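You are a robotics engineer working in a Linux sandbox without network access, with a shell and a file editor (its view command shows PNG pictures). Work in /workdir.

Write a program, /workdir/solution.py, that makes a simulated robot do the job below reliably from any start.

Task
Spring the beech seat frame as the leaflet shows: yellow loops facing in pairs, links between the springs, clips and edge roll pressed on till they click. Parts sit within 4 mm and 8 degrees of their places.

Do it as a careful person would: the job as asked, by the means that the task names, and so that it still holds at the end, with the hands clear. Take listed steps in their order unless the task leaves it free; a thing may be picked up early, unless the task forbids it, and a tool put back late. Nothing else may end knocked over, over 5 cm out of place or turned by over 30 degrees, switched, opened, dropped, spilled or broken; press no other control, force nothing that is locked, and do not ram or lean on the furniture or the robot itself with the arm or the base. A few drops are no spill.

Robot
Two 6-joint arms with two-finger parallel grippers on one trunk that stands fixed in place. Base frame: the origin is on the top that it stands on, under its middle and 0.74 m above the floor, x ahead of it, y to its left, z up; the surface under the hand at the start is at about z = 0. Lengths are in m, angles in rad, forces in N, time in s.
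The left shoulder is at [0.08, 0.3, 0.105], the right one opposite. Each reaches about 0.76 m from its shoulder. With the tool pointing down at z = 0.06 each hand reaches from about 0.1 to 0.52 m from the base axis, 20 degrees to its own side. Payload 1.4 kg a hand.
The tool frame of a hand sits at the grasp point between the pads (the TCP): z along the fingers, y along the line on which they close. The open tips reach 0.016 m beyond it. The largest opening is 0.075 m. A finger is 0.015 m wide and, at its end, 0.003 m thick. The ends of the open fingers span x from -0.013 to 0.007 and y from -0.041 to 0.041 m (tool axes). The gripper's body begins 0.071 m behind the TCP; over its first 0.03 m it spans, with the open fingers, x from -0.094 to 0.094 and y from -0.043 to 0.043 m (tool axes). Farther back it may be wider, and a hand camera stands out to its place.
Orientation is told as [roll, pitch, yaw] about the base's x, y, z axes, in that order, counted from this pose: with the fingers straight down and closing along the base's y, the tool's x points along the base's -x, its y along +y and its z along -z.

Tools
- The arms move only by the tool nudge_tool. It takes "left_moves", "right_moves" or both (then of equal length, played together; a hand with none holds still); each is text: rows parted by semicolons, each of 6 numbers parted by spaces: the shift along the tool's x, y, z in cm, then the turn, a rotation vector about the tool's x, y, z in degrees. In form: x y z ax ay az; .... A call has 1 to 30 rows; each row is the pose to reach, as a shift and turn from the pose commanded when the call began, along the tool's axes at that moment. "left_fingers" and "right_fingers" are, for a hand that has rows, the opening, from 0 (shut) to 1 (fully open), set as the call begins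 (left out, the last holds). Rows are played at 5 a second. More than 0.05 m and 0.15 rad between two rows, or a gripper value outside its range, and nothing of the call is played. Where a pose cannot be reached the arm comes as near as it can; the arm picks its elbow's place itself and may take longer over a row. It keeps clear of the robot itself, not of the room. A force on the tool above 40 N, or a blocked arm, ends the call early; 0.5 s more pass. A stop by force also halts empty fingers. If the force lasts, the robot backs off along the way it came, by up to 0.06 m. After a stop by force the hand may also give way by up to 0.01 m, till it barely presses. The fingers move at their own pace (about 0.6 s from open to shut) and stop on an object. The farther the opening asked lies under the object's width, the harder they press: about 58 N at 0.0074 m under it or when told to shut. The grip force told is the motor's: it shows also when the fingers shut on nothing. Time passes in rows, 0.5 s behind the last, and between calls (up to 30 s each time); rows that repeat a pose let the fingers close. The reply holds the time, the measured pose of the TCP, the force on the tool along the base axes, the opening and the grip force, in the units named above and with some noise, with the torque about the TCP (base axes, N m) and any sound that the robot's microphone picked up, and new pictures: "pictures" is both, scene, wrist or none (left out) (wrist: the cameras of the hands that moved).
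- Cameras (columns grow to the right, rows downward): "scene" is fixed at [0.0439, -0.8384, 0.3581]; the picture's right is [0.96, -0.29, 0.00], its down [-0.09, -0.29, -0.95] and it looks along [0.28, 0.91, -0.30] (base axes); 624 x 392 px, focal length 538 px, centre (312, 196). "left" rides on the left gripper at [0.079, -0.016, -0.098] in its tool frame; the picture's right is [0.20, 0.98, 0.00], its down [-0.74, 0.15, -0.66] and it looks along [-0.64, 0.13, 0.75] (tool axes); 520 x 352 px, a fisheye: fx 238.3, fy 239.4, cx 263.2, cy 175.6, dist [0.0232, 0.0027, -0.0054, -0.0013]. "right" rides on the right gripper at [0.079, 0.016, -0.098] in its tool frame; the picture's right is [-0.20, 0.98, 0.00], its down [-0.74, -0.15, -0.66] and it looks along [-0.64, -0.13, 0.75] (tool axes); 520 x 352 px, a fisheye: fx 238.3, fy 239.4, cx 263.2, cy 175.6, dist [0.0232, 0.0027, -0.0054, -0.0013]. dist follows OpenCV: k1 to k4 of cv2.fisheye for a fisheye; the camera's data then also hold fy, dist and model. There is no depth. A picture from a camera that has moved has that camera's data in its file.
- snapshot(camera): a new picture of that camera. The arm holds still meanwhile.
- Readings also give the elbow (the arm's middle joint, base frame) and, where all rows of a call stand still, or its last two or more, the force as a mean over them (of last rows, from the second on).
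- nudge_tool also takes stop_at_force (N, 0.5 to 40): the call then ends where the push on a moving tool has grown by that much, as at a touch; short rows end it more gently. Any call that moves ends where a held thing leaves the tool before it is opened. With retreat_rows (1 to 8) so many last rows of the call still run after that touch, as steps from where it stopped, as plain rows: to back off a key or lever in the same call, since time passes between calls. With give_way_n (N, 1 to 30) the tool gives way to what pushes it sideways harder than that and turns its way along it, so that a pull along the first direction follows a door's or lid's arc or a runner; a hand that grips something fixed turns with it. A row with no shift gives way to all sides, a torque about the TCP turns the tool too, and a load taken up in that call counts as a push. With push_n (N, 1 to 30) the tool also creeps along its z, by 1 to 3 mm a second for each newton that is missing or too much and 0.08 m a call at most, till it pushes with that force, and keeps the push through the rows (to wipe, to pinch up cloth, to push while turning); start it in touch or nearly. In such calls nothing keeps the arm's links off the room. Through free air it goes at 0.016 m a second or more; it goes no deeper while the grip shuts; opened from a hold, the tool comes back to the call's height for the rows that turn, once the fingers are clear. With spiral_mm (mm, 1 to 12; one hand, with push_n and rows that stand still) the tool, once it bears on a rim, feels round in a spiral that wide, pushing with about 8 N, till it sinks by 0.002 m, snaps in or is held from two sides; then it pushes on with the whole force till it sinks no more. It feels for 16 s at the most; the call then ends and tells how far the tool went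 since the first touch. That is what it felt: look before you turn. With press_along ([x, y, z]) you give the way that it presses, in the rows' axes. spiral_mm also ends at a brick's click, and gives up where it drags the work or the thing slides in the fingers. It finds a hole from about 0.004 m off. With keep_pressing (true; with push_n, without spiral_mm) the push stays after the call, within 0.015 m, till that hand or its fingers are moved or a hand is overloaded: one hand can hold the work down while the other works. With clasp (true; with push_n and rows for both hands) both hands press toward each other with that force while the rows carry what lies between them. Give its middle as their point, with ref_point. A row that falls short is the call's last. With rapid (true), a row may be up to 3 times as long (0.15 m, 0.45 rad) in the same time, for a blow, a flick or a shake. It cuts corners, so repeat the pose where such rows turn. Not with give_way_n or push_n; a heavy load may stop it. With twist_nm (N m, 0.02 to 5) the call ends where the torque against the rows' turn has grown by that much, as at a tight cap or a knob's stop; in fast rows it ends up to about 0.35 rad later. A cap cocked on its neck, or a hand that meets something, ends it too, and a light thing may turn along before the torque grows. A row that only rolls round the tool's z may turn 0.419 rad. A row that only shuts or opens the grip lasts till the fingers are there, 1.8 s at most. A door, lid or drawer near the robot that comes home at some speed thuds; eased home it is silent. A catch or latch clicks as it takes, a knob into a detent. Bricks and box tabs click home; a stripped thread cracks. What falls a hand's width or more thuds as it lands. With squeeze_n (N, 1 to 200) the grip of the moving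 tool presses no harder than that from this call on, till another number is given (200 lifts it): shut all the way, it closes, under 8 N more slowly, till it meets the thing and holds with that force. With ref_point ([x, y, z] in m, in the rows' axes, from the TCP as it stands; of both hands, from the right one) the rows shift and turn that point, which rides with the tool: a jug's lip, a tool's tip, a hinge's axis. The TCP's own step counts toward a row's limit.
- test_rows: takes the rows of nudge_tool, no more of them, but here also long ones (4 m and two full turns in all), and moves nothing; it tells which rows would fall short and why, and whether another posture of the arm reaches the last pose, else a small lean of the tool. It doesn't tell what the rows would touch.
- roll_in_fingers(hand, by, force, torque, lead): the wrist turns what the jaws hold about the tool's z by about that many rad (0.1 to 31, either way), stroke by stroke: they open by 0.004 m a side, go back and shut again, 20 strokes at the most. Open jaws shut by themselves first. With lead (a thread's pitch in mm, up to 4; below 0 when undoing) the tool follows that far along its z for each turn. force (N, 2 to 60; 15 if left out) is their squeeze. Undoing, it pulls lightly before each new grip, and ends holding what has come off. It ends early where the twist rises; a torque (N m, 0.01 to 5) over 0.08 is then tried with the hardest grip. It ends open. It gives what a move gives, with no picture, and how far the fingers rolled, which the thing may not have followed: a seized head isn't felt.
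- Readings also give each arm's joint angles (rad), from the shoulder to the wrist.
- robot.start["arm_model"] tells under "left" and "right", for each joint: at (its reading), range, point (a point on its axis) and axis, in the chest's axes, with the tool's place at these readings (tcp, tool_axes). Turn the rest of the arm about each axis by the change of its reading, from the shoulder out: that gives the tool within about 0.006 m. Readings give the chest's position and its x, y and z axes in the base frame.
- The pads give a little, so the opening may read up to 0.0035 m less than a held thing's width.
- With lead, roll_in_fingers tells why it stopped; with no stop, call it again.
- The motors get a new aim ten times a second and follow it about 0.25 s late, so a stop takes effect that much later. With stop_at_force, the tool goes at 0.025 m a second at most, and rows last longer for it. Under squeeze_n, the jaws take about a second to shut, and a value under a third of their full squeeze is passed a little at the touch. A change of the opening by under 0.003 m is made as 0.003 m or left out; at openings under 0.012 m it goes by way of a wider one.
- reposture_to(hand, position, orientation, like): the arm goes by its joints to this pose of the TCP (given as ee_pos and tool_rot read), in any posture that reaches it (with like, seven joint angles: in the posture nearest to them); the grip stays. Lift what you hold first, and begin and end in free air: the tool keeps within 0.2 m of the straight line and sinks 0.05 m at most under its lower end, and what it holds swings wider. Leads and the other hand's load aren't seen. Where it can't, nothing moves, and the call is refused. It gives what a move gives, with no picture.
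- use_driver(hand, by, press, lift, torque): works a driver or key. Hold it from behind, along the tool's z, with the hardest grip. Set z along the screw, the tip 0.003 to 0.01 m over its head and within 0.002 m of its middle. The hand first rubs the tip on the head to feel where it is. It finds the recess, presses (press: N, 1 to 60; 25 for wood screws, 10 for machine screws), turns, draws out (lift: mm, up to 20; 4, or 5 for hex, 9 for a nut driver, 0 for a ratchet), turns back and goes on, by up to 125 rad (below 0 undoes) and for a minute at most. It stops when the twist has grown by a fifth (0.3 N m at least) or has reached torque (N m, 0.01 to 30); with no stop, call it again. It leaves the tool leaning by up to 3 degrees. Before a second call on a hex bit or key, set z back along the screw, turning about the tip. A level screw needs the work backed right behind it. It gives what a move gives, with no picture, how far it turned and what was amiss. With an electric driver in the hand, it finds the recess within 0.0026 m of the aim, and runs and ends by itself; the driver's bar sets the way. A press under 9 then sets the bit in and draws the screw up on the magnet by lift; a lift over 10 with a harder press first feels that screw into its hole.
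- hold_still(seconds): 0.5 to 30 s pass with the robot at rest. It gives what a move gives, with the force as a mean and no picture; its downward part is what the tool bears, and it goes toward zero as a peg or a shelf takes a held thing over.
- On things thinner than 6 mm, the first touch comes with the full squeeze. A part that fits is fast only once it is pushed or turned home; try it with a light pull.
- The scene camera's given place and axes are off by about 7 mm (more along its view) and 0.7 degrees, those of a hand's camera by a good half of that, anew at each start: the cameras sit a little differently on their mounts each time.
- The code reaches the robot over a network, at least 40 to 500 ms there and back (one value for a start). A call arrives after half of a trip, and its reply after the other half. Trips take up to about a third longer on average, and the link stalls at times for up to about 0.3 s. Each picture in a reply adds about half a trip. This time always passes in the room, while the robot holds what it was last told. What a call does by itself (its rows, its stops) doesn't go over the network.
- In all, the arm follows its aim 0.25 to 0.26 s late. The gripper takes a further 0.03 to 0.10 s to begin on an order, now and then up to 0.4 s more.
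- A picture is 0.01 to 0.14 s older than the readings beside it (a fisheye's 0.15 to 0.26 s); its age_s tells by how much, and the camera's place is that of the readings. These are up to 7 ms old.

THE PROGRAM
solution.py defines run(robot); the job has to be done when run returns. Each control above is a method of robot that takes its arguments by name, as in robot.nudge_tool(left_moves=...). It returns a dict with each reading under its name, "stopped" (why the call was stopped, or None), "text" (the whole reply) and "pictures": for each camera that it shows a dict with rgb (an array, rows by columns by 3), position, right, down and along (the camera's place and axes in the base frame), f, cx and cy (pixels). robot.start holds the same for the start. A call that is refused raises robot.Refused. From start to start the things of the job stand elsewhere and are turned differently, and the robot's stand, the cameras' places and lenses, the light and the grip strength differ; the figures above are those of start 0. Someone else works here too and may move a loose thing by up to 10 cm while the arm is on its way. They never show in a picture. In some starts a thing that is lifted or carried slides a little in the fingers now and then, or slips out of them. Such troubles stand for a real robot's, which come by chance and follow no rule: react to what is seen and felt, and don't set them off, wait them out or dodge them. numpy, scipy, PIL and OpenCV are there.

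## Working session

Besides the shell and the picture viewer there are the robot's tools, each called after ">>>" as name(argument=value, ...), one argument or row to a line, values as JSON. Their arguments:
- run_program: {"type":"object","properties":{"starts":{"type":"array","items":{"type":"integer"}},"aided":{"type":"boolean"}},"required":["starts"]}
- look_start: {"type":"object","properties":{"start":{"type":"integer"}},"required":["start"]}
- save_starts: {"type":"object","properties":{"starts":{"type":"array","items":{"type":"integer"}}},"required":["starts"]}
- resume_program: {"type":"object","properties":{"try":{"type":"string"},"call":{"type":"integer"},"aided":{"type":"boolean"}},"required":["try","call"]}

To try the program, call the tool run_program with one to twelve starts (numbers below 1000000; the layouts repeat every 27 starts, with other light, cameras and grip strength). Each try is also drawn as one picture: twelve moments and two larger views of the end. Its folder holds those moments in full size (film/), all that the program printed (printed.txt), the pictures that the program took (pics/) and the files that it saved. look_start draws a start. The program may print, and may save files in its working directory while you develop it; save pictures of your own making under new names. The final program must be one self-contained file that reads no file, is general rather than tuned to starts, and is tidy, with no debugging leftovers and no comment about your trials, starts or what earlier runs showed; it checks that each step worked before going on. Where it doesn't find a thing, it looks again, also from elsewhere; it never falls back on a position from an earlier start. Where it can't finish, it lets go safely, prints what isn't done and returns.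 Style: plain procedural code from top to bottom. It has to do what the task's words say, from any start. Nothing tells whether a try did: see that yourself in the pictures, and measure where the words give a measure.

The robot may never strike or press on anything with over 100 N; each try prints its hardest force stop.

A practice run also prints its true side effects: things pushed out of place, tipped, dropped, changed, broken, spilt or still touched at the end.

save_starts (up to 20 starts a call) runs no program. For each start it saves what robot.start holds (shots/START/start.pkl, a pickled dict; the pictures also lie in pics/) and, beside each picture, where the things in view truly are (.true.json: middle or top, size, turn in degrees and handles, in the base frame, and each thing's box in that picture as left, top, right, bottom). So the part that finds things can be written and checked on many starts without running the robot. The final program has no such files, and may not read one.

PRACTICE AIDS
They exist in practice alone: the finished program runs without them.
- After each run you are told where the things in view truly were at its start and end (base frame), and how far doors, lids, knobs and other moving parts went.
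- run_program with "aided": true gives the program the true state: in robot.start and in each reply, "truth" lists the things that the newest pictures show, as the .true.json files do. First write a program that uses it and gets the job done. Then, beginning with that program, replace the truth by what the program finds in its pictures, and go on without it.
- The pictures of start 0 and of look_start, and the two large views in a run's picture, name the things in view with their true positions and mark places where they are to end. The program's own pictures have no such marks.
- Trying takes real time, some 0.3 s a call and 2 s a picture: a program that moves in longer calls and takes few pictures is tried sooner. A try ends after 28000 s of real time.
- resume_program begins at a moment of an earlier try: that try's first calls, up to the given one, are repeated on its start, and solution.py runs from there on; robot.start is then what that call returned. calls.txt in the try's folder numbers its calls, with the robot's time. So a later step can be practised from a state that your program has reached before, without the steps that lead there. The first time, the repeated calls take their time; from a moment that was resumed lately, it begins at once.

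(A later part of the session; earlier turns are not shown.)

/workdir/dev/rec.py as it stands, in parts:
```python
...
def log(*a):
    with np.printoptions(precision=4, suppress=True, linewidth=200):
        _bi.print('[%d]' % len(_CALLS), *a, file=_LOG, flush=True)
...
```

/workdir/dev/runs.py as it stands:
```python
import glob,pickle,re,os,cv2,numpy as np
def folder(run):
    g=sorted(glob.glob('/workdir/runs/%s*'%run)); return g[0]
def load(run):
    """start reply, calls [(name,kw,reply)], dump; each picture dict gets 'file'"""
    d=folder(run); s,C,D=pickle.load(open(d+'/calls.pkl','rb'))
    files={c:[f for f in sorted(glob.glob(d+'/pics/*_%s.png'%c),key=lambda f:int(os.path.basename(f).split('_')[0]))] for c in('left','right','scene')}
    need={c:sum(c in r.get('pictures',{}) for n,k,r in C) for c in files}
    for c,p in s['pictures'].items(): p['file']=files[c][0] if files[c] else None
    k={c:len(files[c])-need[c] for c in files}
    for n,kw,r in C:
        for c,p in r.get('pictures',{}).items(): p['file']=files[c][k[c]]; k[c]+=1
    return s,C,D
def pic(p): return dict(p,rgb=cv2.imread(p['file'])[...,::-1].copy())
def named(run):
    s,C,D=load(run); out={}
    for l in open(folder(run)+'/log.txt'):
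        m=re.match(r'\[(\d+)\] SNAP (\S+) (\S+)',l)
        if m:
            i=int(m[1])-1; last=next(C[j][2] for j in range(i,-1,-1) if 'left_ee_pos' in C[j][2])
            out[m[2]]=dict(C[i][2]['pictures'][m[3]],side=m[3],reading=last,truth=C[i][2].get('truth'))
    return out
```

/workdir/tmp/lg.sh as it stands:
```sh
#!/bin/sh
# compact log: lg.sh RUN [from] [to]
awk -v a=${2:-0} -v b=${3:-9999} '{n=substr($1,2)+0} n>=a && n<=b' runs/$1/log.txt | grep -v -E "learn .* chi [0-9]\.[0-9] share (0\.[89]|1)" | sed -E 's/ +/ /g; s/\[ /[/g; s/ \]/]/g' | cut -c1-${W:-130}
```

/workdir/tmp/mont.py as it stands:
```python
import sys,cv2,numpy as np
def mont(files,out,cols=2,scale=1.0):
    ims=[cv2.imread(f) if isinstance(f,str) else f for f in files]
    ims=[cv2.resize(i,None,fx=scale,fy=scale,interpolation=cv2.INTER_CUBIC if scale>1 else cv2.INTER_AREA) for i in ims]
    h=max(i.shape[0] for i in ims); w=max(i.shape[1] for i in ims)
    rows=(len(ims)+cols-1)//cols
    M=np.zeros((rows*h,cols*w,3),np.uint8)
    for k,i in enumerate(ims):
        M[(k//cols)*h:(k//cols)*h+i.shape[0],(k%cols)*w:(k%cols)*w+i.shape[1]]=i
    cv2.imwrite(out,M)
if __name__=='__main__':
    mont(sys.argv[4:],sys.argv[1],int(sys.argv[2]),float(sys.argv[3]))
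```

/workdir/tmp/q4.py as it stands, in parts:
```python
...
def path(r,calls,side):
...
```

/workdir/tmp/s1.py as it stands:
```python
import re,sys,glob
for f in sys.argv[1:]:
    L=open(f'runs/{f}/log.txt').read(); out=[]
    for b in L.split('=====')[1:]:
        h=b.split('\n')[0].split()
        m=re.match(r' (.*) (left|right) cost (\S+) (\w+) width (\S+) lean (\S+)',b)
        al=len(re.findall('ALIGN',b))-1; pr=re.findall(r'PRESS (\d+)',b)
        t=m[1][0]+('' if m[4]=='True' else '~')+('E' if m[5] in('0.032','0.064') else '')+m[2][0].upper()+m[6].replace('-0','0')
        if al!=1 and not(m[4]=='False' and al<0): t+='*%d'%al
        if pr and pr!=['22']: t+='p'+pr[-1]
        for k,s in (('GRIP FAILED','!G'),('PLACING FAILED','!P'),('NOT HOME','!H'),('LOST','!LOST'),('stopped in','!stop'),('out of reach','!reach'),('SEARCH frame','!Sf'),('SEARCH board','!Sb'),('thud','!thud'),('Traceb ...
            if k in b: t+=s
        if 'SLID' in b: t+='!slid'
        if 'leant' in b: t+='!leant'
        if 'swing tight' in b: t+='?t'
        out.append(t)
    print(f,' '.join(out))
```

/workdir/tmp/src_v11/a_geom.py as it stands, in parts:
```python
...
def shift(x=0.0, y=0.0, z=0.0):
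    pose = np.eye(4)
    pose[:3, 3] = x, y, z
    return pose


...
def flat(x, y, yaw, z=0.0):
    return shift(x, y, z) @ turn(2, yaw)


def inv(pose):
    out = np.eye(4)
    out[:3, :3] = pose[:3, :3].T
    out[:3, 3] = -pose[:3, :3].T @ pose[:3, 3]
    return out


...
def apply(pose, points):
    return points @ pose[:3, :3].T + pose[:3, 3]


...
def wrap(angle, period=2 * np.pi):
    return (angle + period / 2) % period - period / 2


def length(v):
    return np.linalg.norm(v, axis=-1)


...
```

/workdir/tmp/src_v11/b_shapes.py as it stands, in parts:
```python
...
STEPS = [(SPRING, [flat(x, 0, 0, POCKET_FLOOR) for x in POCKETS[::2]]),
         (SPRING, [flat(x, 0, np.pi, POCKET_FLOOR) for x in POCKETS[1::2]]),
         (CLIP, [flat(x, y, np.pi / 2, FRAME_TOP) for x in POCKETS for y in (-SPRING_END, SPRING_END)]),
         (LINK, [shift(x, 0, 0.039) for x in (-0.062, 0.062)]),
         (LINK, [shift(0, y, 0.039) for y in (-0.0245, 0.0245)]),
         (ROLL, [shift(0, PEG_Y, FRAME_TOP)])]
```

>>> run_program(
  starts=[42,48,56,137,104,152,145,148,105,46],
  aided=true,
)

```text
start 42: the program ran to its end; ended at 1212 s after 439 calls; force stops 0; side effects: none; picture: runs/047_start42/film.png
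truly, at the start (base frame, m): beech seat frame middle [0.304, 0.156, 0.022], turned 5.0 degrees; zigzag spring middle [0.163, 0.454, 0.01], turned 6.0 degrees; zigzag spring middle [0.288, 0.489, 0.01], turned -6.0 degrees; zigzag spring middle [0.394, 0.46, 0.01], turned -6.0 degrees; zigzag spring middle [0.515, 0.47, 0.01], turned -27.0 degrees; spring link middle [0.428, -0.199, 0.01], turned -34.0 degrees; spring link middle [0.414, -0.287, 0.01], turned -129.0 degrees; spring link middle [0.506, -0.079, 0.01], turned -91.0 degrees; spring link middle [0.498, -0.188, 0.01], turned -75.0 degrees; spring clip middle [0.275, -0.186, 0.019], turned -110.0 degrees; spring clip middle [0.26, -0.229, 0.019], turned -110.0 degrees; spring clip middle [0.244, -0.272, 0.019], turned -110.0 degrees; spring clip middle [0.228, -0.315, 0.019], turned -110.0 degrees; spring clip middle [0.328, -0.205, 0.019], turned -110.0 degrees; spring clip middle [0.312, -0.248, 0.019], turned -110.0 degrees; spring clip middle [0.297, -0.291, 0.019], turned -110.0 degrees
truly, at the end (base frame, m): beech seat frame middle [0.304, 0.156, 0.022], turned 5.0 degrees; zigzag spring middle [0.333, 0.168, 0.038], turned 5.0 degrees; zigzag spring middle [0.272, 0.163, 0.038], turned -175.0 degrees; zigzag spring middle [0.212, 0.157, 0.038], turned 5.0 degrees; zigzag spring middle [0.396, 0.174, 0.038], turned -175.0 degrees; spring link middle [0.305, 0.142, 0.048], turned 5.0 degrees; spring link middle [0.24, 0.159, 0.048], turned 5.0 degrees; spring link middle [0.3, 0.189, 0.048], turned -175.0 degrees; spring link middle [0.364, 0.171, 0.048], turned -174.0 degrees; spring clip middle [0.324, 0.279, 0.031], turned -175.0 degrees; spring clip middle [0.386, 0.284, 0.031], turned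 5.0 degrees; spring clip middle [0.201, 0.268, 0.031], turned -175.0 degrees; spring clip middle [0.405, 0.065, 0.031], turned -175.0 degrees; spring clip middle [0.263, 0.273, 0.031], turned -175.0 degrees; spring clip middle [0.282, 0.054, 0.031], turned 4.0 degrees; spring clip middle [0.344, 0.059, 0.031], turned 5.0 degrees

start 48: the program ran to its end; ended at 1011 s after 396 calls; force stops 0; side effects: none; picture: runs/047_start48/film.png
truly, at the start (base frame, m): beech seat frame middle [0.339, 0.043, 0.022], turned -77.0 degrees; zigzag spring middle [0.156, 0.362, 0.01], turned -178.0 degrees; zigzag spring middle [0.273, 0.368, 0.01], turned 7.0 degrees; zigzag spring middle [0.39, 0.377, 0.01], turned -1.0 degrees; zigzag spring middle [0.515, 0.407, 0.01], turned -171.0 degrees; spring link middle [0.542, -0.26, 0.01], turned -72.0 degrees; spring link middle [0.364, -0.274, 0.01], turned 52.0 degrees; spring link middle [0.467, -0.257, 0.01], turned -74.0 degrees; spring link middle [0.486, -0.372, 0.01], turned -124.0 degrees; spring clip middle [0.18, -0.255, 0.019], turned -79.0 degrees; spring clip middle [0.188, -0.3, 0.019], turned -79.0 degrees; spring clip middle [0.197, -0.346, 0.019], turned -79.0 degrees; spring clip middle [0.205, -0.391, 0.019], turned -79.0 degrees; spring clip middle [0.235, -0.245, 0.019], turned -79.0 degrees; spring clip middle [0.243, -0.29, 0.019], turned -79.0 degrees; spring clip middle [0.252, -0.335, 0.019], turned -79.0 degrees
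truly, at the end (base frame, m): beech seat frame middle [0.339, 0.043, 0.022], turned -77.0 degrees; zigzag spring middle [0.369, -0.046, 0.038], turned 103.0 degrees; zigzag spring middle [0.355, 0.016, 0.038], turned -76.0 degrees; zigzag spring middle [0.327, 0.135, 0.038], turned -77.0 degrees; zigzag spring middle [0.342, 0.073, 0.038], turned 102.0 degrees; spring link middle [0.371, 0.052, 0.048], turned 103.0 degrees; spring link middle [0.336, 0.104, 0.048], turned 104.0 degrees; spring link middle [0.325, 0.038, 0.048], turned 103.0 degrees; spring link middle [0.363, -0.015, 0.048], turned -77.0 degrees; spring clip middle [0.449, 0.1, 0.031], turned 103.0 degrees; spring clip middle [0.221, 0.112, 0.031], turned 103.0 degrees; spring clip middle [0.477, -0.021, 0.031], turned -77.0 degrees; spring clip middle [0.234, 0.051, 0.031], turned -77.0 degrees; spring clip middle [0.436, 0.161, 0.031], turned -77.0 degrees; spring clip middle [0.248, -0.009, 0.031], turned -77.0 degrees; spring clip middle [0.262, -0.07, 0.031], turned -77.0 degrees

start 56: the program ran to its end; ended at 1099 s after 411 calls; force stops 0; side effects: none; picture: runs/047_start56/film.png
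truly, at the start (base frame, m): beech seat frame middle [0.357, 0.053, 0.022], turned -91.0 degrees; zigzag spring middle [0.216, 0.365, 0.01], turned -7.0 degrees; zigzag spring middle [0.303, 0.374, 0.01], turned 2.0 degrees; zigzag spring middle [0.393, 0.375, 0.01], turned -9.0 degrees; zigzag spring middle [0.484, 0.408, 0.01], turned 2.0 degrees; spring link middle [0.399, -0.253, 0.01], turned -60.0 degrees; spring link middle [0.345, -0.4, 0.01], turned 41.0 degrees; spring link middle [0.478, -0.305, 0.01], turned 117.0 degrees; spring link middle [0.542, -0.28, 0.01], turned -53.0 degrees; spring clip middle [0.19, -0.272, 0.019], turned -89.0 degrees; spring clip middle [0.191, -0.318, 0.019], turned -89.0 degrees; spring clip middle [0.192, -0.364, 0.019], turned -89.0 degrees; spring clip middle [0.193, -0.41, 0.019], turned -89.0 degrees; spring clip middle [0.246, -0.271, 0.019], turned -89.0 degrees; spring clip middle [0.247, -0.317, 0.019], turned -89.0 degrees; spring clip middle [0.248, -0.363, 0.019], turned -89.0 degrees
truly, at the end (base frame, m): beech seat frame middle [0.357, 0.053, 0.022], turned -91.0 degrees; zigzag spring middle [0.367, 0.081, 0.038], turned 89.0 degrees; zigzag spring middle [0.365, -0.041, 0.038], turned 89.0 degrees; zigzag spring middle [0.367, 0.144, 0.038], turned -91.0 degrees; zigzag spring middle [0.366, 0.02, 0.038], turned -90.0 degrees; spring link middle [0.366, -0.012, 0.048], turned 89.0 degrees; spring link middle [0.368, 0.112, 0.048], turned 90.0 degrees; spring link middle [0.342, 0.05, 0.048], turned -91.0 degrees; spring link middle [0.392, 0.05, 0.048], turned 89.0 degrees; spring clip middle [0.476, -0.042, 0.031], turned 89.0 degrees; spring clip middle [0.258, 0.147, 0.031], turned 89.0 degrees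; spring clip middle [0.257, 0.085, 0.031], turned 89.0 degrees; spring clip middle [0.478, 0.144, 0.031], turned -91.0 degrees; spring clip middle [0.256, 0.023, 0.031], turned -91.0 degrees; spring clip middle [0.478, 0.082, 0.031], turned -91.0 degrees; edge roll middle [0.221, 0.054, 0.045], turned 89.0 degrees

start 137: the program ran to its end; ended at 1043 s after 406 calls; force stops 0; side effects: none; picture: runs/047_start137/film.png
truly, at the start (base frame, m): beech seat frame middle [0.357, 0.053, 0.022], turned -91.0 degrees; zigzag spring middle [0.216, 0.365, 0.01], turned -7.0 degrees; zigzag spring middle [0.303, 0.374, 0.01], turned 2.0 degrees; zigzag spring middle [0.393, 0.375, 0.01], turned -9.0 degrees; zigzag spring middle [0.484, 0.408, 0.01], turned 2.0 degrees; spring link middle [0.399, -0.253, 0.01], turned -60.0 degrees; spring link middle [0.345, -0.4, 0.01], turned 41.0 degrees; spring link middle [0.478, -0.305, 0.01], turned 117.0 degrees; spring link middle [0.542, -0.28, 0.01], turned -53.0 degrees; spring clip middle [0.19, -0.272, 0.019], turned -89.0 degrees; spring clip middle [0.191, -0.318, 0.019], turned -89.0 degrees; spring clip middle [0.192, -0.364, 0.019], turned -89.0 degrees; spring clip middle [0.193, -0.41, 0.019], turned -89.0 degrees; spring clip middle [0.246, -0.271, 0.019], turned -89.0 degrees; spring clip middle [0.247, -0.317, 0.019], turned -89.0 degrees; spring clip middle [0.248, -0.363, 0.019], turned -89.0 degrees
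truly, at the end (base frame, m): beech seat frame middle [0.357, 0.053, 0.022], turned -91.0 degrees; zigzag spring middle [0.368, 0.082, 0.038], turned 89.0 degrees; zigzag spring middle [0.369, 0.145, 0.038], turned -91.0 degrees; zigzag spring middle [0.367, 0.021, 0.038], turned -91.0 degrees; zigzag spring middle [0.365, -0.041, 0.038], turned 89.0 degrees; spring link middle [0.366, -0.011, 0.048], turned 89.0 degrees; spring link middle [0.368, 0.113, 0.048], turned 88.0 degrees; spring link middle [0.343, 0.051, 0.048], turned -91.0 degrees; spring link middle [0.393, 0.05, 0.048], turned 89.0 degrees; spring clip middle [0.476, -0.042, 0.031], turned 89.0 degrees; spring clip middle [0.478, 0.082, 0.031], turned 89.0 degrees; spring clip middle [0.257, 0.085, 0.031], turned 88.0 degrees; spring clip middle [0.258, 0.147, 0.031], turned 89.0 degrees; spring clip middle [0.479, 0.144, 0.031], turned -91.0 degrees; spring clip middle [0.256, 0.023, 0.031], turned -91.0 degrees; spring clip middle [0.477, 0.02, 0.031], turned -91.0 degrees

start 104: the program ran to its end; ended at 1032 s after 384 calls; force stops 0; side effects: none; picture: runs/047_start104/film.png
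truly, at the start (base frame, m): beech seat frame middle [0.308, 0.186, 0.022], turned -80.0 degrees; zigzag spring middle [0.253, 0.502, 0.01], turned 7.0 degrees; zigzag spring middle [0.348, 0.507, 0.01], turned -1.0 degrees; zigzag spring middle [0.426, 0.536, 0.01], turned -1.0 degrees; zigzag spring middle [0.498, 0.55, 0.01], turned 0.0 degrees; spring link middle [0.351, -0.108, 0.01], turned -72.0 degrees; spring link middle [0.392, -0.24, 0.01], turned -55.0 degrees; spring link middle [0.594, -0.121, 0.01], turned -116.0 degrees; spring link middle [0.512, -0.169, 0.01], turned -75.0 degrees; spring clip middle [0.153, -0.125, 0.019], turned -60.0 degrees; spring clip middle [0.176, -0.165, 0.019], turned -60.0 degrees; spring clip middle [0.199, -0.204, 0.019], turned -60.0 degrees; spring clip middle [0.222, -0.244, 0.019], turned -60.0 degrees; spring clip middle [0.201, -0.097, 0.019], turned -60.0 degrees; spring clip middle [0.224, -0.137, 0.019], turned -60.0 degrees; spring clip middle [0.248, -0.176, 0.019], turned -60.0 degrees
truly, at the end (base frame, m): beech seat frame middle [0.308, 0.186, 0.022], turned -80.0 degrees; zigzag spring middle [0.302, 0.279, 0.038], turned -80.0 degrees; zigzag spring middle [0.324, 0.157, 0.038], turned -80.0 degrees; zigzag spring middle [0.313, 0.216, 0.038], turned 99.0 degrees; zigzag spring middle [0.335, 0.097, 0.038], turned 100.0 degrees; spring link middle [0.308, 0.248, 0.048], turned -79.0 degrees; spring link middle [0.331, 0.128, 0.048], turned 100.0 degrees; spring link middle [0.344, 0.191, 0.048], turned -80.0 degrees; spring link middle [0.295, 0.183, 0.048], turned -80.0 degrees; spring clip middle [0.432, 0.177, 0.031], turned 100.0 degrees; spring clip middle [0.204, 0.199, 0.031], turned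 -80.0 degrees; spring clip middle [0.193, 0.26, 0.031], turned -80.0 degrees; spring clip middle [0.215, 0.138, 0.031], turned 100.0 degrees; spring clip middle [0.421, 0.238, 0.031], turned -80.0 degrees; spring clip middle [0.41, 0.299, 0.031], turned -79.0 degrees; spring clip middle [0.443, 0.116, 0.031], turned -80.0 degrees

start 152: the program ran to its end; ended at 1073 s after 407 calls; force stops 0; side effects: none; picture: runs/047_start152/film.png
truly, at the start (base frame, m): beech seat frame middle [0.335, 0.223, 0.022], turned -170.0 degrees; zigzag spring middle [0.246, 0.531, 0.01], turned -15.0 degrees; zigzag spring middle [0.355, 0.576, 0.01], turned 1.0 degrees; zigzag spring middle [0.419, 0.565, 0.01], turned 0.0 degrees; zigzag spring middle [0.493, 0.561, 0.01], turned -1.0 degrees; spring link middle [0.392, -0.07, 0.01], turned 107.0 degrees; spring link middle [0.409, -0.203, 0.01], turned -99.0 degrees; spring link middle [0.549, -0.106, 0.01], turned -65.0 degrees; spring link middle [0.481, -0.198, 0.01], turned -90.0 degrees; spring clip middle [0.127, -0.068, 0.019], turned -65.0 degrees; spring clip middle [0.147, -0.11, 0.019], turned -65.0 degrees; spring clip middle [0.167, -0.151, 0.019], turned -65.0 degrees; spring clip middle [0.186, -0.193, 0.019], turned -65.0 degrees; spring clip middle [0.178, -0.044, 0.019], turned -65.0 degrees; spring clip middle [0.198, -0.086, 0.019], turned -65.0 degrees; spring clip middle [0.217, -0.127, 0.019], turned -65.0 degrees
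truly, at the end (base frame, m): beech seat frame middle [0.335, 0.223, 0.022], turned -170.0 degrees; zigzag spring middle [0.309, 0.207, 0.038], turned -169.0 degrees; zigzag spring middle [0.366, 0.217, 0.038], turned 10.0 degrees; zigzag spring middle [0.246, 0.196, 0.038], turned 10.0 degrees; zigzag spring middle [0.428, 0.229, 0.038], turned -170.0 degrees; spring link middle [0.397, 0.223, 0.048], turned -169.0 degrees; spring link middle [0.278, 0.202, 0.048], turned -170.0 degrees; spring link middle [0.341, 0.187, 0.048], turned 10.0 degrees; spring link middle [0.333, 0.237, 0.048], turned -172.0 degrees; spring clip middle [0.348, 0.327, 0.031], turned -170.0 degrees; spring clip middle [0.409, 0.338, 0.031], turned 10.0 degrees; spring clip middle [0.386, 0.11, 0.031], turned 9.0 degrees; spring clip middle [0.447, 0.12, 0.031], turned 10.0 degrees; spring clip middle [0.287, 0.316, 0.031], turned -170.0 degrees; spring clip middle [0.226, 0.305, 0.031], turned -170.0 degrees; spring clip middle [0.325, 0.099, 0.031], turned 10.0 degrees

start 145: the program ran to its end; ended at 1091 s after 425 calls; force stops 0; side effects: none; picture: runs/047_start145/film.png
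truly, at the start (base frame, m): beech seat frame middle [0.384, 0.225, 0.022], turned -85.0 degrees; zigzag spring middle [0.146, 0.545, 0.01], turned 29.0 degrees; zigzag spring middle [0.301, 0.598, 0.01], turned -2.0 degrees; zigzag spring middle [0.395, 0.576, 0.01], turned 11.0 degrees; zigzag spring middle [0.545, 0.567, 0.01], turned 163.0 degrees; spring link middle [0.416, -0.053, 0.01], turned -107.0 degrees; spring link middle [0.444, -0.195, 0.01], turned -68.0 degrees; spring link middle [0.526, -0.047, 0.01], turned -112.0 degrees; spring link middle [0.606, -0.175, 0.01], turned -65.0 degrees; spring clip middle [0.258, -0.094, 0.019], turned -80.0 degrees; spring clip middle [0.266, -0.14, 0.019], turned -80.0 degrees; spring clip middle [0.274, -0.185, 0.019], turned -80.0 degrees; spring clip middle [0.281, -0.23, 0.019], turned -80.0 degrees; spring clip middle [0.313, -0.085, 0.019], turned -80.0 degrees; spring clip middle [0.321, -0.13, 0.019], turned -80.0 degrees; spring clip middle [0.329, -0.176, 0.019], turned -80.0 degrees
truly, at the end (base frame, m): beech seat frame middle [0.384, 0.225, 0.022], turned -85.0 degrees; zigzag spring middle [0.386, 0.318, 0.038], turned -85.0 degrees; zigzag spring middle [0.397, 0.195, 0.038], turned -85.0 degrees; zigzag spring middle [0.391, 0.256, 0.038], turned 95.0 degrees; zigzag spring middle [0.403, 0.134, 0.038], turned 95.0 degrees; spring link middle [0.389, 0.288, 0.048], turned -85.0 degrees; spring link middle [0.419, 0.228, 0.048], turned -85.0 degrees; spring link middle [0.4, 0.165, 0.048], turned -84.0 degrees; spring link middle [0.369, 0.224, 0.048], turned 95.0 degrees; spring clip middle [0.496, 0.329, 0.031], turned -85.0 degrees; spring clip middle [0.282, 0.247, 0.031], turned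 95.0 degrees; spring clip middle [0.507, 0.205, 0.031], turned -85.0 degrees; spring clip middle [0.287, 0.186, 0.031], turned -85.0 degrees; spring clip middle [0.501, 0.267, 0.031], turned -84.0 degrees; spring clip middle [0.276, 0.309, 0.031], turned 95.0 degrees; spring clip middle [0.512, 0.143, 0.031], turned -85.0 degrees

start 148: the program ran to its end; ended at 1190 s after 464 calls; force stops 0; side effects: none; picture: runs/047_start148/film.png
truly, at the start (base frame, m): beech seat frame middle [0.39, 0.144, 0.022], turned -87.0 degrees; zigzag spring middle [0.243, 0.443, 0.01], turned -11.0 degrees; zigzag spring middle [0.347, 0.491, 0.01], turned 5.0 degrees; zigzag spring middle [0.425, 0.509, 0.01], turned 1.0 degrees; zigzag spring middle [0.51, 0.475, 0.01], turned -5.0 degrees; spring link middle [0.413, -0.193, 0.01], turned -86.0 degrees; spring link middle [0.551, -0.275, 0.01], turned -107.0 degrees; spring link middle [0.591, -0.144, 0.01], turned -117.0 degrees; spring link middle [0.459, -0.329, 0.01], turned 88.0 degrees; spring clip middle [0.3, -0.201, 0.019], turned -97.0 degrees; spring clip middle [0.294, -0.246, 0.019], turned -97.0 degrees; spring clip middle [0.289, -0.292, 0.019], turned -97.0 degrees; spring clip middle [0.283, -0.338, 0.019], turned -97.0 degrees; spring clip middle [0.356, -0.207, 0.019], turned -97.0 degrees; spring clip middle [0.35, -0.253, 0.019], turned -97.0 degrees; spring clip middle [0.345, -0.299, 0.019], turned -97.0 degrees
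truly, at the end (base frame, m): beech seat frame middle [0.39, 0.144, 0.022], turned -87.0 degrees; zigzag spring middle [0.394, 0.238, 0.038], turned -86.0 degrees; zigzag spring middle [0.401, 0.114, 0.038], turned -87.0 degrees; zigzag spring middle [0.398, 0.175, 0.038], turned 94.0 degrees; zigzag spring middle [0.406, 0.052, 0.038], turned 93.0 degrees; spring link middle [0.403, 0.084, 0.048], turned -86.0 degrees; spring link middle [0.375, 0.143, 0.048], turned -86.0 degrees; spring link middle [0.396, 0.206, 0.048], turned -87.0 degrees; spring link middle [0.424, 0.146, 0.048], turned 94.0 degrees; spring clip middle [0.512, 0.12, 0.031], turned -87.0 degrees; spring clip middle [0.508, 0.182, 0.031], turned -86.0 degrees; spring clip middle [0.292, 0.107, 0.031], turned -86.0 degrees; spring clip middle [0.296, 0.045, 0.031], turned -86.0 degrees; spring clip middle [0.516, 0.059, 0.031], turned -87.0 degrees; spring clip middle [0.504, 0.244, 0.031], turned -87.0 degrees; spring clip middle [0.284, 0.231, 0.031], turned -87.0 degrees

start 105: the program ran to its end; ended at 1079 s after 422 calls; force stops 0; side effects: none; picture: runs/047_start105/film.png
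truly, at the start (base frame, m): beech seat frame middle [0.348, 0.24, 0.022], turned -90.0 degrees; zigzag spring middle [0.178, 0.573, 0.01], turned 0.0 degrees; zigzag spring middle [0.265, 0.59, 0.01], turned -5.0 degrees; zigzag spring middle [0.396, 0.553, 0.01], turned -20.0 degrees; zigzag spring middle [0.508, 0.605, 0.01], turned -1.0 degrees; spring link middle [0.373, -0.067, 0.01], turned -102.0 degrees; spring link middle [0.423, -0.194, 0.01], turned -61.0 degrees; spring link middle [0.522, -0.032, 0.01], turned -94.0 degrees; spring link middle [0.542, -0.2, 0.01], turned -109.0 degrees; spring clip middle [0.194, -0.104, 0.019], turned -79.0 degrees; spring clip middle [0.203, -0.149, 0.019], turned -79.0 degrees; spring clip middle [0.212, -0.194, 0.019], turned -79.0 degrees; spring clip middle [0.22, -0.239, 0.019], turned -79.0 degrees; spring clip middle [0.249, -0.093, 0.019], turned -79.0 degrees; spring clip middle [0.258, -0.138, 0.019], turned -79.0 degrees; spring clip middle [0.267, -0.183, 0.019], turned -79.0 degrees
truly, at the end (base frame, m): beech seat frame middle [0.347, 0.24, 0.022], turned -90.0 degrees; zigzag spring middle [0.358, 0.333, 0.038], turned -90.0 degrees; zigzag spring middle [0.357, 0.21, 0.038], turned -90.0 degrees; zigzag spring middle [0.358, 0.148, 0.038], turned 90.0 degrees; zigzag spring middle [0.357, 0.269, 0.038], turned 91.0 degrees; spring link middle [0.357, 0.301, 0.048], turned 90.0 degrees; spring link middle [0.382, 0.241, 0.048], turned -90.0 degrees; spring link middle [0.334, 0.239, 0.048], turned -90.0 degrees; spring link middle [0.357, 0.178, 0.048], turned -89.0 degrees; spring clip middle [0.468, 0.334, 0.031], turned -90.0 degrees; spring clip middle [0.247, 0.271, 0.031], turned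 -90.0 degrees; spring clip middle [0.468, 0.272, 0.031], turned -90.0 degrees; spring clip middle [0.468, 0.21, 0.031], turned -90.0 degrees; spring clip middle [0.247, 0.333, 0.031], turned 90.0 degrees; spring clip middle [0.247, 0.209, 0.031], turned 90.0 degrees; spring clip middle [0.468, 0.148, 0.031], turned -90.0 degrees

start 46: the program ran to its end; ended at 1020 s after 390 calls; force stops 0; side effects: none; picture: runs/047_start46/film.png
truly, at the start (base frame, m): beech seat frame middle [0.397, 0.236, 0.022], turned -92.0 degrees; zigzag spring middle [0.188, 0.496, 0.01], turned 3.0 degrees; zigzag spring middle [0.329, 0.547, 0.01], turned -175.0 degrees; zigzag spring middle [0.403, 0.575, 0.01], turned -1.0 degrees; zigzag spring middle [0.516, 0.563, 0.01], turned -1.0 degrees; spring link middle [0.377, -0.111, 0.01], turned -95.0 degrees; spring link middle [0.446, -0.175, 0.01], turned -92.0 degrees; spring link middle [0.553, -0.106, 0.01], turned -79.0 degrees; spring link middle [0.421, -0.257, 0.01], turned 150.0 degrees; spring clip middle [0.217, -0.101, 0.019], turned -83.0 degrees; spring clip middle [0.222, -0.147, 0.019], turned -83.0 degrees; spring clip middle [0.228, -0.192, 0.019], turned -83.0 degrees; spring clip middle [0.233, -0.238, 0.019], turned -83.0 degrees; spring clip middle [0.273, -0.094, 0.019], turned -83.0 degrees; spring clip middle [0.278, -0.14, 0.019], turned -83.0 degrees; spring clip middle [0.284, -0.186, 0.019], turned -83.0 degrees
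truly, at the end (base frame, m): beech seat frame middle [0.397, 0.236, 0.022], turned -92.0 degrees; zigzag spring middle [0.409, 0.328, 0.038], turned -92.0 degrees; zigzag spring middle [0.406, 0.205, 0.038], turned -92.0 degrees; zigzag spring middle [0.405, 0.144, 0.038], turned 88.0 degrees; zigzag spring middle [0.408, 0.266, 0.038], turned 88.0 degrees; spring link middle [0.41, 0.297, 0.048], turned 89.0 degrees; spring link middle [0.406, 0.173, 0.048], turned -92.0 degrees; spring link middle [0.432, 0.233, 0.048], turned 88.0 degrees; spring link middle [0.383, 0.236, 0.048], turned 88.0 degrees; spring clip middle [0.518, 0.263, 0.031], turned -92.0 degrees; spring clip middle [0.298, 0.27, 0.031], turned -92.0 degrees; spring clip middle [0.514, 0.139, 0.031], turned -92.0 degrees; spring clip middle [0.521, 0.325, 0.031], turned -92.0 degrees; spring clip middle [0.296, 0.208, 0.031], turned 88.0 degrees; spring clip middle [0.3, 0.332, 0.031], turned 88.0 degrees; edge roll middle [0.262, 0.241, 0.045], turned 88.0 degrees
```

```bash
cd /workdir && cat > tmp/acc3.py <<'EOF'
exec(open('/workdir/dev/env.py').read())
from scipy.optimize import least_squares
def true_frame(T):
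    f=next(t for t in T if 'frame' in t['name']); yaw=np.radians(f['yaw'])
    F=flat(*f['centre'][:2],yaw)@shift(0,0.01)
    clips=np.array([t['centre'][:2] for t in T if 'clip' in t['name'] and t['centre'][2]>0.03]).reshape(-1,2)
    seats=np.array([s[:3,3] for s in STEPS[2][1]])
    def res(x):
        G=flat(*x); S=apply(G,seats)[:,:2]
        r=[(G@shift(0,-0.01))[:2,3]-f['centre'][:2],[wrap(x[2]-yaw)*0.06]]
        for c in clips: r.append((S[np.argmin(length(S-c))]-c)*0.7)
        return np.concatenate(r)
    return flat(*least_squares(res,[*F[:2,3],yaw],x_scale=[1e-3,1e-3,1e-2]).x)
if __name__=='__main__':
  for r in sorted(os.listdir('runs')):
    if r[:3] not in sys.argv[1:]: continue
    s,C,D=runs.load(r); B,A,P,b=D['end']
    T=next(c[2]['truth'] for c in C[::-1] if c[2].get('truth') and sum('link' in t['name'] for t in c[2]['truth'])==4 and any('frame' in t['name'] for t in c[2]['truth']))
    F=true_frame(T); o=[];m=[]
    for n,tn in (('spring','zigzag'),('link','link')):
        ps=sorted([p for p in P if p['shape']==n and 'seat' in p],key=lambda p:tuple(p['seat'][:2,3]))
        X=apply(inv(F),np.array([t['centre'] for t in T if tn in t['name']]))[:,:2]
        o.append(' '.join('%4.1f,%4.1f'%tuple((X[np.argmin(length(X-p['seat'][:2,3]))]-p['seat'][:2,3])*1e3) for p in ps))
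        m.append(' '.join('%4.1f,%4.1f'%tuple((p['pose']-p['seat'])[:2,3]*1e3) for p in ps))
    print('%-4s true'%r[9:],' | '.join(o)); print('     meas',' | '.join(m), 'z',' '.join('%4.1f'%((p['pose']-p['seat'])[2,3]*1e3) for p in ps))
EOF
python3 tmp/acc3.py 047; python3 tmp/s1.py $(ls runs | grep ^047)
```

```text
104  true  0.6, 0.4  2.5, 0.1  0.5, 0.5 -0.5, 0.7 |  1.1, 0.8  0.8, 1.0  1.6, 1.7 -0.7, 2.2
     meas -0.6,-0.9 -1.1,-0.7  0.1,-1.1 -0.1,-1.4 |  0.9, 0.6  0.5, 0.6  0.9, 2.0 -0.6, 3.0 z -0.9 -0.0 -0.5 -0.6
105  true  0.4, 0.9  2.4,-0.4 -0.6,-0.6 -0.6, 0.2 |  1.4,-0.2  1.3, 1.0 -0.5, 0.1  0.4,-0.7
     meas  0.0, 0.9 -0.9, 0.5 -0.0, 0.7 -1.5, 0.9 |  1.4, 0.7  1.5, 0.6 -0.0, 1.4  1.5, 1.8 z -1.2 -0.1 -0.6 -1.2
137  true  0.6, 0.6  1.6, 0.5  0.6, 0.3  0.6,-0.8 |  1.6, 0.1  1.9, 0.4  2.2, 1.4  1.6,-0.2
     meas -1.2,-0.5  0.0,-1.3 -0.4,-1.4  0.8,-1.7 |  1.0,-0.7  1.9,-0.3  2.9, 1.8  2.7, 0.0 z  0.1 -0.1 -1.5 -1.5
145  true  0.8,-0.0  1.0,-0.5  0.3, 0.1 -0.4, 0.7 | -0.1, 0.3 -0.1,-0.7  0.4, 0.4 -0.6, 0.4
     meas -1.0,-0.4  0.5,-0.4  0.6,-0.7 -0.1,-0.5 | -0.7, 1.3  0.3,-0.9  0.3, 1.0  0.0, 1.7 z -1.5 -0.1 -0.8 -1.1
148  true -0.6,-0.3  0.5,-0.1 -0.4,-0.9 -0.2, 0.3 |  0.5,-0.2  0.1,-0.6  0.1,-0.5 -1.3,-0.7
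     meas -1.9,-0.4 -0.5,-0.4  0.2,-1.0 -0.4,-0.0 |  0.3, 0.1  0.1,-2.0 -0.3,-0.7 -1.0,-0.6 z -0.7  0.4 -0.1 -0.1
152  true  0.2, 0.0  1.3, 1.1 -2.8, 1.1 -0.9, 1.0 |  0.7, 0.6 -0.7, 0.2  0.1, 1.8 -2.4, 0.7
     meas -1.4, 0.0 -0.6,-0.4 -0.4, 0.7 -0.3, 0.2 |  0.5, 0.9 -0.4, 0.7 -0.2, 2.5 -1.8, 1.4 z -0.1 -0.3 -0.4 -1.0
42   true  1.4,-1.2 -0.3,-0.5 -1.1,-0.8  0.2,-0.4 | -1.5,-1.6 -0.3, 0.2 -1.1,-1.5 -1.0,-0.6
     meas  0.4, 0.1 -0.5,-0.5  0.6,-1.0  1.1,-1.0 | -1.7,-2.4 -0.8,-0.6 -0.8,-2.0 -0.1,-0.9 z -0.7 -0.6 -0.6 -0.2
46   true  0.5,-1.1  0.5,-0.1 -0.4,-0.1 -1.4, 0.9 |  0.5, 0.9  0.4, 0.4  1.7, 0.5  0.6, 1.0
     meas -0.8,-0.2 -0.7, 0.0 -0.0, 0.3 -1.9,-0.1 |  1.1, 0.6  0.9, 0.2  2.0, 0.9  1.4, 0.3 z -0.4 -0.5 -0.7 -0.9
48   true  0.8,-1.4  2.6,-0.5 -0.9,-0.4  0.6,-0.5 |  2.0, 0.5  2.0,-0.3 -1.5,-1.4  0.1, 0.5
     meas -0.8,-1.1 -0.2,-1.6  0.9,-1.2  0.6,-1.6 |  2.2,-0.3  3.2,-1.0 -1.9,-1.3  3.9,-0.2 z -0.5 -1.0  0.2 -1.4
56   true  1.6,-1.1  2.6,-0.3  1.6,-0.4  0.6,-0.6 |  2.6, 0.3  2.9,-0.3  2.2, 0.7  2.6, 0.0
     meas -1.8, 0.9 -0.5, 0.2 -0.6,-0.1  0.7, 0.2 |  2.1,-0.1  3.7,-0.8  2.0, 0.2  3.2,-0.5 z -0.1 -0.6 -0.3 -0.8
047_start104 sL0 sL0 s~L15 sL0 sL0?t cL-30?t cEL20 cER15?t cL0?t cL-10 cL10 cR5?t cL0*3?t lR20 lL15?t lR40*2?t lR30?t eR15p29?t
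047_start105 sL0*2 sL0 sL25*3 sL5?t cEL30?t cEL25*2 cEL20*2 cL-5 cL-5*12!P!slid cEL0 cR-10?t cL10*3?t cL-5?t lR35 lL15?t lL-30*-1!G lL-30*-1!G lR45?t lL40?t eL0p29
047_start137 sL10 sL0 s~L5 sL15 sL-20 c~R-25*2 cL15 c~R0 cL10 cER-20*2 cR30*2 cR-10*2 cER10 cR5 cR0 lR30 lR15*2 lR25 lR15 eR10*2p29
047_start145 sL0 sL0 sL35 sL5?t cEL30*2?t cER30*2?t cEL25*2?t cL-10*9!P cL10 cR25?t cL-5?t cL15 cL10?t lR45 lL-10?t l~ER30?t lL0?t l~R10?t lL-5?t eL10
047_start148 sL10 sL0*2 s~L15 sL10 sL5 c~R15 cL15 c~R15 cL25*2 c~R15 cL15 c~R15 cL5 cEL30 cER25 cR20 cR15 l~R35 lL0?t lR30 l~R-20!G l~R5 lL10 lR35 eL15
047_start152 s~L20 sL10 sL0 sL10 sL5?t cEL20?t cEL15 cR20*3?t cL0?t cL-5 cR10?t cL0?t cL0*2?t l~R0 lL5?t lL20 l~R0?t lL10?t lER40*2?t eL10
047_start42 sL0 sL0 s~L0 sL0 s~L15 sL0 c~ER5 cL-10 cL35 c~R5*2 cL0 cL25 cER20 cR10 cR5 cR5 l~R0 lL5 lR-10!H lL0 lR-25 lR30 eR5p29
047_start46 sL0 sL0 sL20 sL5?t cEL30?t cEL25 cEL20 cL15 cL-5 cR-10*3?t cL15?t cL15?t lR40 lL20?t l~R0?t lL0?t l~ER20?t lL-5?t eL5p29?t
047_start48 sL10 sL0 s~L-35 sL15 sL15 cEL35 c~R-35 cL15 cR-30*2 cER-10 cR25 cR5*2 cR0 cR0 lR20 lR10 lR20 lR10 eR0p29 lL15
047_start56 sL10 sL0 s~L0 sL15 sL-20 c~R0 cL15*2 c~R0 cL10*2 cER-20*2 cR-25*2 cR30*2 cER10*2 cR5 cR0*2 lR25 lR15*2 lR20 lR15 eR5p29
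```

```bash
cd /workdir && grep -n "PLACING FAILED" runs/047_start105/log.txt runs/047_start145/log.txt; n=$(grep "PLACING FAILED" runs/047_start145/log.txt | head -1 | sed -E 's/\[([0-9]+)\].*/\1/'); W=140 sh tmp/lg.sh 047_start145 $((n-32)) $((n+26))
```

```text
runs/047_start105/log.txt:213:[216] PLACING FAILED
runs/047_start145/log.txt:194:[197] PLACING FAILED
[166] held (0.7, 42, [0.6, -0.0, 0.1, -0.7, 4.4, 0.2])
[166] ALIGN depth 0.5 [-0.3 3.6 13.5 12.5 13.2 -7.5] [0. 0.]
[168] held (0.81, 35, [0.6, -0.1, 0.2, 1.0, 3.2, -1.1]) (0.93, 40, [-0.6, -0.0, 2.2, 3.7, -19.1, -3.6])
[168] ALIGN depth 7.8 [0.3 0.3 6.2 5.8 2.6 -7.1] [-0.4 2.1]
[170] TEXT ['heard: snap'] None
[170] PRESS 22 [1.12, -0.14, 20.34] z 49.3
[171] EASED [-3.0, 0.5, 3.6] z 52.4
[173] ===== clip left cost 1.2 True width 0.016 lean -10 at [-0. 0.] [0.327 -0.129 -2.967] [-0.093 -0.1103] 
[178] track board 0.86 437 1
[178] relocate 0.92 48 [-0. 0.1 -0.1 0.9 0.1 -0.7]
[180] GRIP clip left off [0.9 -0.6 -0.9 2.4 -3.2 -3.6] width 0.015
[184] learn left chi 16.5 share 0.93 394
[184] held (0.55, 16, [1.1, -0.1, 0.0, 0.2, 0.8, -0.1])
[184] ALIGN depth -32.0 [-0.2 -0.5 46. -2.2 2.9 -4.] [0. 0.]
[186] learn left chi 16.2 share 0.78 317
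[186] held (0.57, 13, [-2.5, 0.2, -0.4, -0.4, -1.0, 0.5]) (0.78, 18, [-4.0, 0.6, 1.8, -1.8, 213.4, 2.2])
[186] ALIGN depth 9.6 [4.1 0.4 4.4 2.1 -7.9 4.2] [0. 0.]
[188] held (0.89, 25, [0.7, -0.1, 0.2, 0.6, -0.7, -0.5])
[188] ALIGN depth -0.2 [-5.3 -0.8 14.2 3.2 -13.3 -6.1] [-2.4 -0.5]
[190] learn left chi 9.6 share 0.73 297
[190] held (0.52, 12, [-2.5, 0.2, -0.4, -0.4, -1.0, 0.5]) (0.96, 22, [-4.1, 0.7, 2.3, -2.3, 234.0, 2.7])
[190] ALIGN depth 9.2 [3.8 0.2 4.8 3.7 -2.5 -3.6] [0.7 0.3]
[192] held (0.86, 24, [0.7, -0.2, 0.2, 0.5, 1.2, -0.6])
[192] ALIGN depth -0.1 [-4.6 -0.7 14.1 0.4 -8.2 -1.5] [-1.6 -0.1]
[194] held (0.83, 24, [0.7, -0.1, 0.3, 0.3, -0.4, -0.5])
[194] ALIGN depth 0.1 [-2.1 -1. 13.9 -4.4 -7.6 -1.8] [1.1 0.6]
[196] learn left chi 42.9 share 0.88 358
[196] held (0.86, 25, [0.9, -0.1, 0.3, 0.1, 1.9, -0.6])
[196] ALIGN depth -0.4 [0.9 -0.7 14.4 -6.5 -0.3 -2.7] [1.1 1.3]
[197] PLACING FAILED
[199] held (0.86, 25, [1.0, -0.1, 0.1, -0.4, -0.0, 0.2])
[199] ALIGN depth -32.2 [-1.2 0. 46.2 0.2 2.5 -0.4] [0. 0.]
[200] RSS ['221748', '106284']
[201] no frame 0.58 292
[201] FIND frame
[205] held (0.79, 23, [1.1, -0.1, 0.2, -0.3, 0.7, 0.1])
[205] ALIGN depth -32.4 [-1. -0.8 46.4 1.6 3.9 -6.] [0. 0.]
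[207] learn left chi 14.5 share 0.66 335
[207] held (0.74, 20, [0.5, -0.1, 0.1, 0.0, 0.5, -0.3]) (0.87, 20, [-3.9, 0.6, 1.9, -1.4, 215.6, 2.0])
[207] ALIGN depth 8.8 [1. -0.2 5.2 -1.1 -7.8 -3.4] [0. 0.]
[210] ===== clip left cost 0.2 True width 0.016 lean 10 at [-0. 0.] [0.285 0.25 0.097] [-0.093 -0.1103] 
[214] relocate 0.81 42 [0.3 -0.6 -0.3 0.5 4.8 3.4]
[216] GRIP clip left off [1. -0.2 0. -3.8 4. 1.1] width 0.015
[219] held (0.69, 22, [0.4, -0.2, 0.2, -0.0, 3.9, -0.6])
[219] ALIGN depth -31.7 [-0.8 -1.3 45.7 0.9 2.5 -3.2] [0. 0.]
[221] held (0.67, 18, [0.1, -0.2, 0.1, 0.4, 0.5, -0.8]) (0.9, 18, [-5.3, -0.1, 0.3, 1.7, 294.7, -1.1])
[221] ALIGN depth 7.7 [0.3 -0.2 6.3 -0.2 -3.8 -0.6] [0. 0.]
[223] TEXT ['heard: snap'] None
[223] PRESS 22 [0.33, -0.25, 19.62] z 51.2
```

```bash
cd /workdir && n=$(grep "PLACING FAILED" runs/047_start105/log.txt | head -1 | sed -E 's/\[([0-9]+)\].*/\1/'); W=140 sh tmp/lg.sh 047_start105 $((n-30)) $((n+26)) | grep -v "held (\(0\.[5-9]\|1\)[^()]*)$"
```

```text
[187] ALIGN depth 9.2 [0.5 -0.3 4.7 0.8 -1. -1.3] [0. 0.]
[189] TEXT ['heard: snap'] None
[189] PRESS 22 [-0.01, -1.35, 21.63] z 51.5
[190] EASED [3.3, -1.1, 3.3] z 52.7
[192] ===== clip left cost 0.8 True width 0.016 lean -5 at [0. -0.] [0.203 -0.148 0.191] [-0.031 -0.1103] 
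[192] swing 2
[197] track board 0.85 462 3
[197] relocate 0.78 40 [0.1 0.1 -0.1 -1.5 -0.1 -0.4]
[199] GRIP clip left off [-0.9 2.6 -2.7 -2.4 -1.6 -0.2] width 0.0151
[200] swing 2
[200] RSS ['221848', '150780']
[203] ALIGN depth -30.7 [4.3 -0.4 44.7 -0.3 -5.3 -2.6] [0. 0.]
[205] ALIGN depth 8.7 [-3.9 -0.4 5.3 -1. 3.1 4.8] [0. 0.]
[207] held (0.35, 9, [1.0, 0.2, 0.1, 0.0, 0.3, 0.3]) (0.59, 16, [-3.6, 0.1, 3.4, -0.6, 244.9, 0.4])
[207] ALIGN depth -1.7 [2.3 -0.4 15.7 0.1 9.1 -4.4] [-2.4 -0.3]
[209] held (0.27, 7, [0.7, -0.0, 0.1, -0.0, 0.8, -0.2]) (0.44, 12, [-3.6, -0.0, 3.6, 0.2, 256.1, 0.4])
[209] ALIGN depth -1.7 [1.9 0.3 15.7 1.2 6.3 3.1] [-1. -0.5]
[211] held (0.12, 3, [-0.3, 0.0, -0.1, 0.0, -1.2, -0.0]) (0.46, 12, [-3.4, 0.0, 3.1, 0.8, 257.7, -0.0])
[211] ALIGN depth -1.6 [2.2 0.4 15.6 0.7 -1.1 2.8] [0.1 -0.3]
[213] held (0.41, 9, [-2.0, 0.1, -0.3, 0.0, 0.3, -0.0]) (0.52, 13, [-3.5, 0.0, 3.1, -0.2, 233.0, 1.2])
[213] ALIGN depth -1.7 [1.4 0.4 15.6 5.1 6.9 0.9] [1.4 -0.1]
[215] held (0.27, 7, [1.1, 0.2, 0.1, -0.2, 0.6, 0.3]) (0.5, 13, [-3.2, 0.1, 2.9, -0.1, 257.3, 0.7])
[215] ALIGN depth -1.6 [-1.8 1.6 15.6 7.4 5.1 -0.2] [1. 0.1]
[216] PLACING FAILED
[218] ALIGN depth -30.6 [4. 0.9 44.6 1.6 -6. 1.8] [0. 0.]
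[220] held (0.55, 11, [-2.0, 0.2, -0.3, -0.2, 0.7, 0.4]) (0.85, 17, [-2.9, 0.4, 2.6, -0.5, 280.2, 1.6])
[220] ALIGN depth 7.5 [-4.8 -0.9 6.5 -1.7 6.6 0.] [0. 0.]
[222] held (0.27, 7, [1.6, 0.1, 0.2, -0.0, 1.7, 0.2]) (0.54, 14, [-3.2, -0.0, 2.9, 0.6, 250.2, 0.6])
[222] ALIGN depth -1.7 [2.4 -0.4 15.7 -6.2 14.2 -0.2] [-2.9 -0.5]
[224] held (0.32, 8, [1.0, 0.1, 0.1, -0.1, 0.9, 0.2]) (0.82, 23, [2.1, 0.0, 1.6, 0.9, 14.1, 0.1])
[224] SLID
[224] ALIGN depth 0.1 [6.3 0.8 13.9 -2.2 -3.5 2.4] [-1.5 -0.8]
[226] ALIGN depth -0.0 [-2.5 -1. 14. -3.7 7.2 0.8] [2.3 -0.2]
[228] held (0.58, 15, [-0.1, 0.0, -0.0, -0.2, -0.2, 0.1]) (0.8, 16, [-4.5, 0.4, 0.3, -0.8, 279.9, 1.8])
[228] ALIGN depth 9.2 [0.3 0.5 4.8 -4.3 8.3 1.3] [0.8 -0.8]
[231] ===== clip left cost 0.6 True width 0.032 lean -0 at [-0. -0.] [0.248 0.332 -3.138] [-0.031 -0.1103] 
[235] relocate 0.98 52 [-0.5 0.3 0.1 -1.1 -1.1 -0.8]
[237] GRIP clip left off [-0.7 1. 0.1 1.8 -0.1 2.4] width 0.031
[240] RSS ['221848', '151684']
[241] ALIGN depth -31.8 [-1. 1.1 45.8 -0.2 -1.8 0.3] [0. 0.]
```

```bash
cd /workdir && cat > tmp/q1.py <<'EOF'
import re,os,sys,collections
tot=collections.Counter(); 
for r in sorted(os.listdir('runs')):
    if r[:3] not in sys.argv[1:] or not os.path.exists(f'runs/{r}/log.txt'): continue
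    prev=None; kind=None
    for l in open(f'runs/{r}/log.txt'):
        if '=====' in l: prev=None; kind=l.split()[2]; tot[kind]+=1
        if 'PLACING FAILED' in l: print('  FAILED',r,l.split()[0],kind); prev=None
        m=re.match(r'\[(\d+)\] ALIGN depth (\S+) \[(.*?)\]',l)
        if m:
            if prev and prev[0]>5: print(r,prev[2],kind,'depth',prev[0],prev[1][:3],'-> next depth',m[2])
            prev=(float(m[2]),[float(x) for x in m[3].split()],m[1])
print(tot)
EOF
python3 tmp/q1.py 033 037 038 044 045 046 047
```

```text
  FAILED 033_start53 [370] link
  FAILED 033_start79 [246] clip
  FAILED 038_start103 [386] link
  FAILED 038_start104 [135] spring
  FAILED 038_start104 [300] clip
  FAILED 038_start104 [582] clip
  FAILED 038_start104 [842] clip
  FAILED 038_start104 [1077] clip
  FAILED 038_start104 [1318] clip
  FAILED 038_start104 [1553] clip
  FAILED 038_start104 [1808] clip
  FAILED 038_start104 [2061] clip
  FAILED 038_start104 [2250] clip
038_start106 407 link depth 7.7 [-1.4, 3.4, 1.1] -> next depth 7.4
  FAILED 045_start111 [98] spring
  FAILED 045_start136 [94] spring
  FAILED 045_start136 [149] spring
  FAILED 046_start149 [92] spring
046_start152 374 link depth 6.0 [-5.1, -3.8, 2.8] -> next depth -1.7
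  FAILED 046_start152 [381] link
  FAILED 046_start160 [141] clip
047_start105 205 clip depth 8.7 [-3.9, -0.4, 5.3] -> next depth -1.7
  FAILED 047_start105 [216] clip
047_start105 220 clip depth 7.5 [-4.8, -0.9, 6.5] -> next depth -1.7
047_start145 186 clip depth 9.6 [4.1, 0.4, 4.4] -> next depth -0.2
047_start145 190 clip depth 9.2 [3.8, 0.2, 4.8] -> next depth -0.1
  FAILED 047_start145 [197] clip
047_start152 373 link depth 9.7 [-3.7, -1.6, -0.9] -> next depth 7.6
Counter({'clip': 756, 'link': 457, 'spring': 403, 'edge': 85})
```

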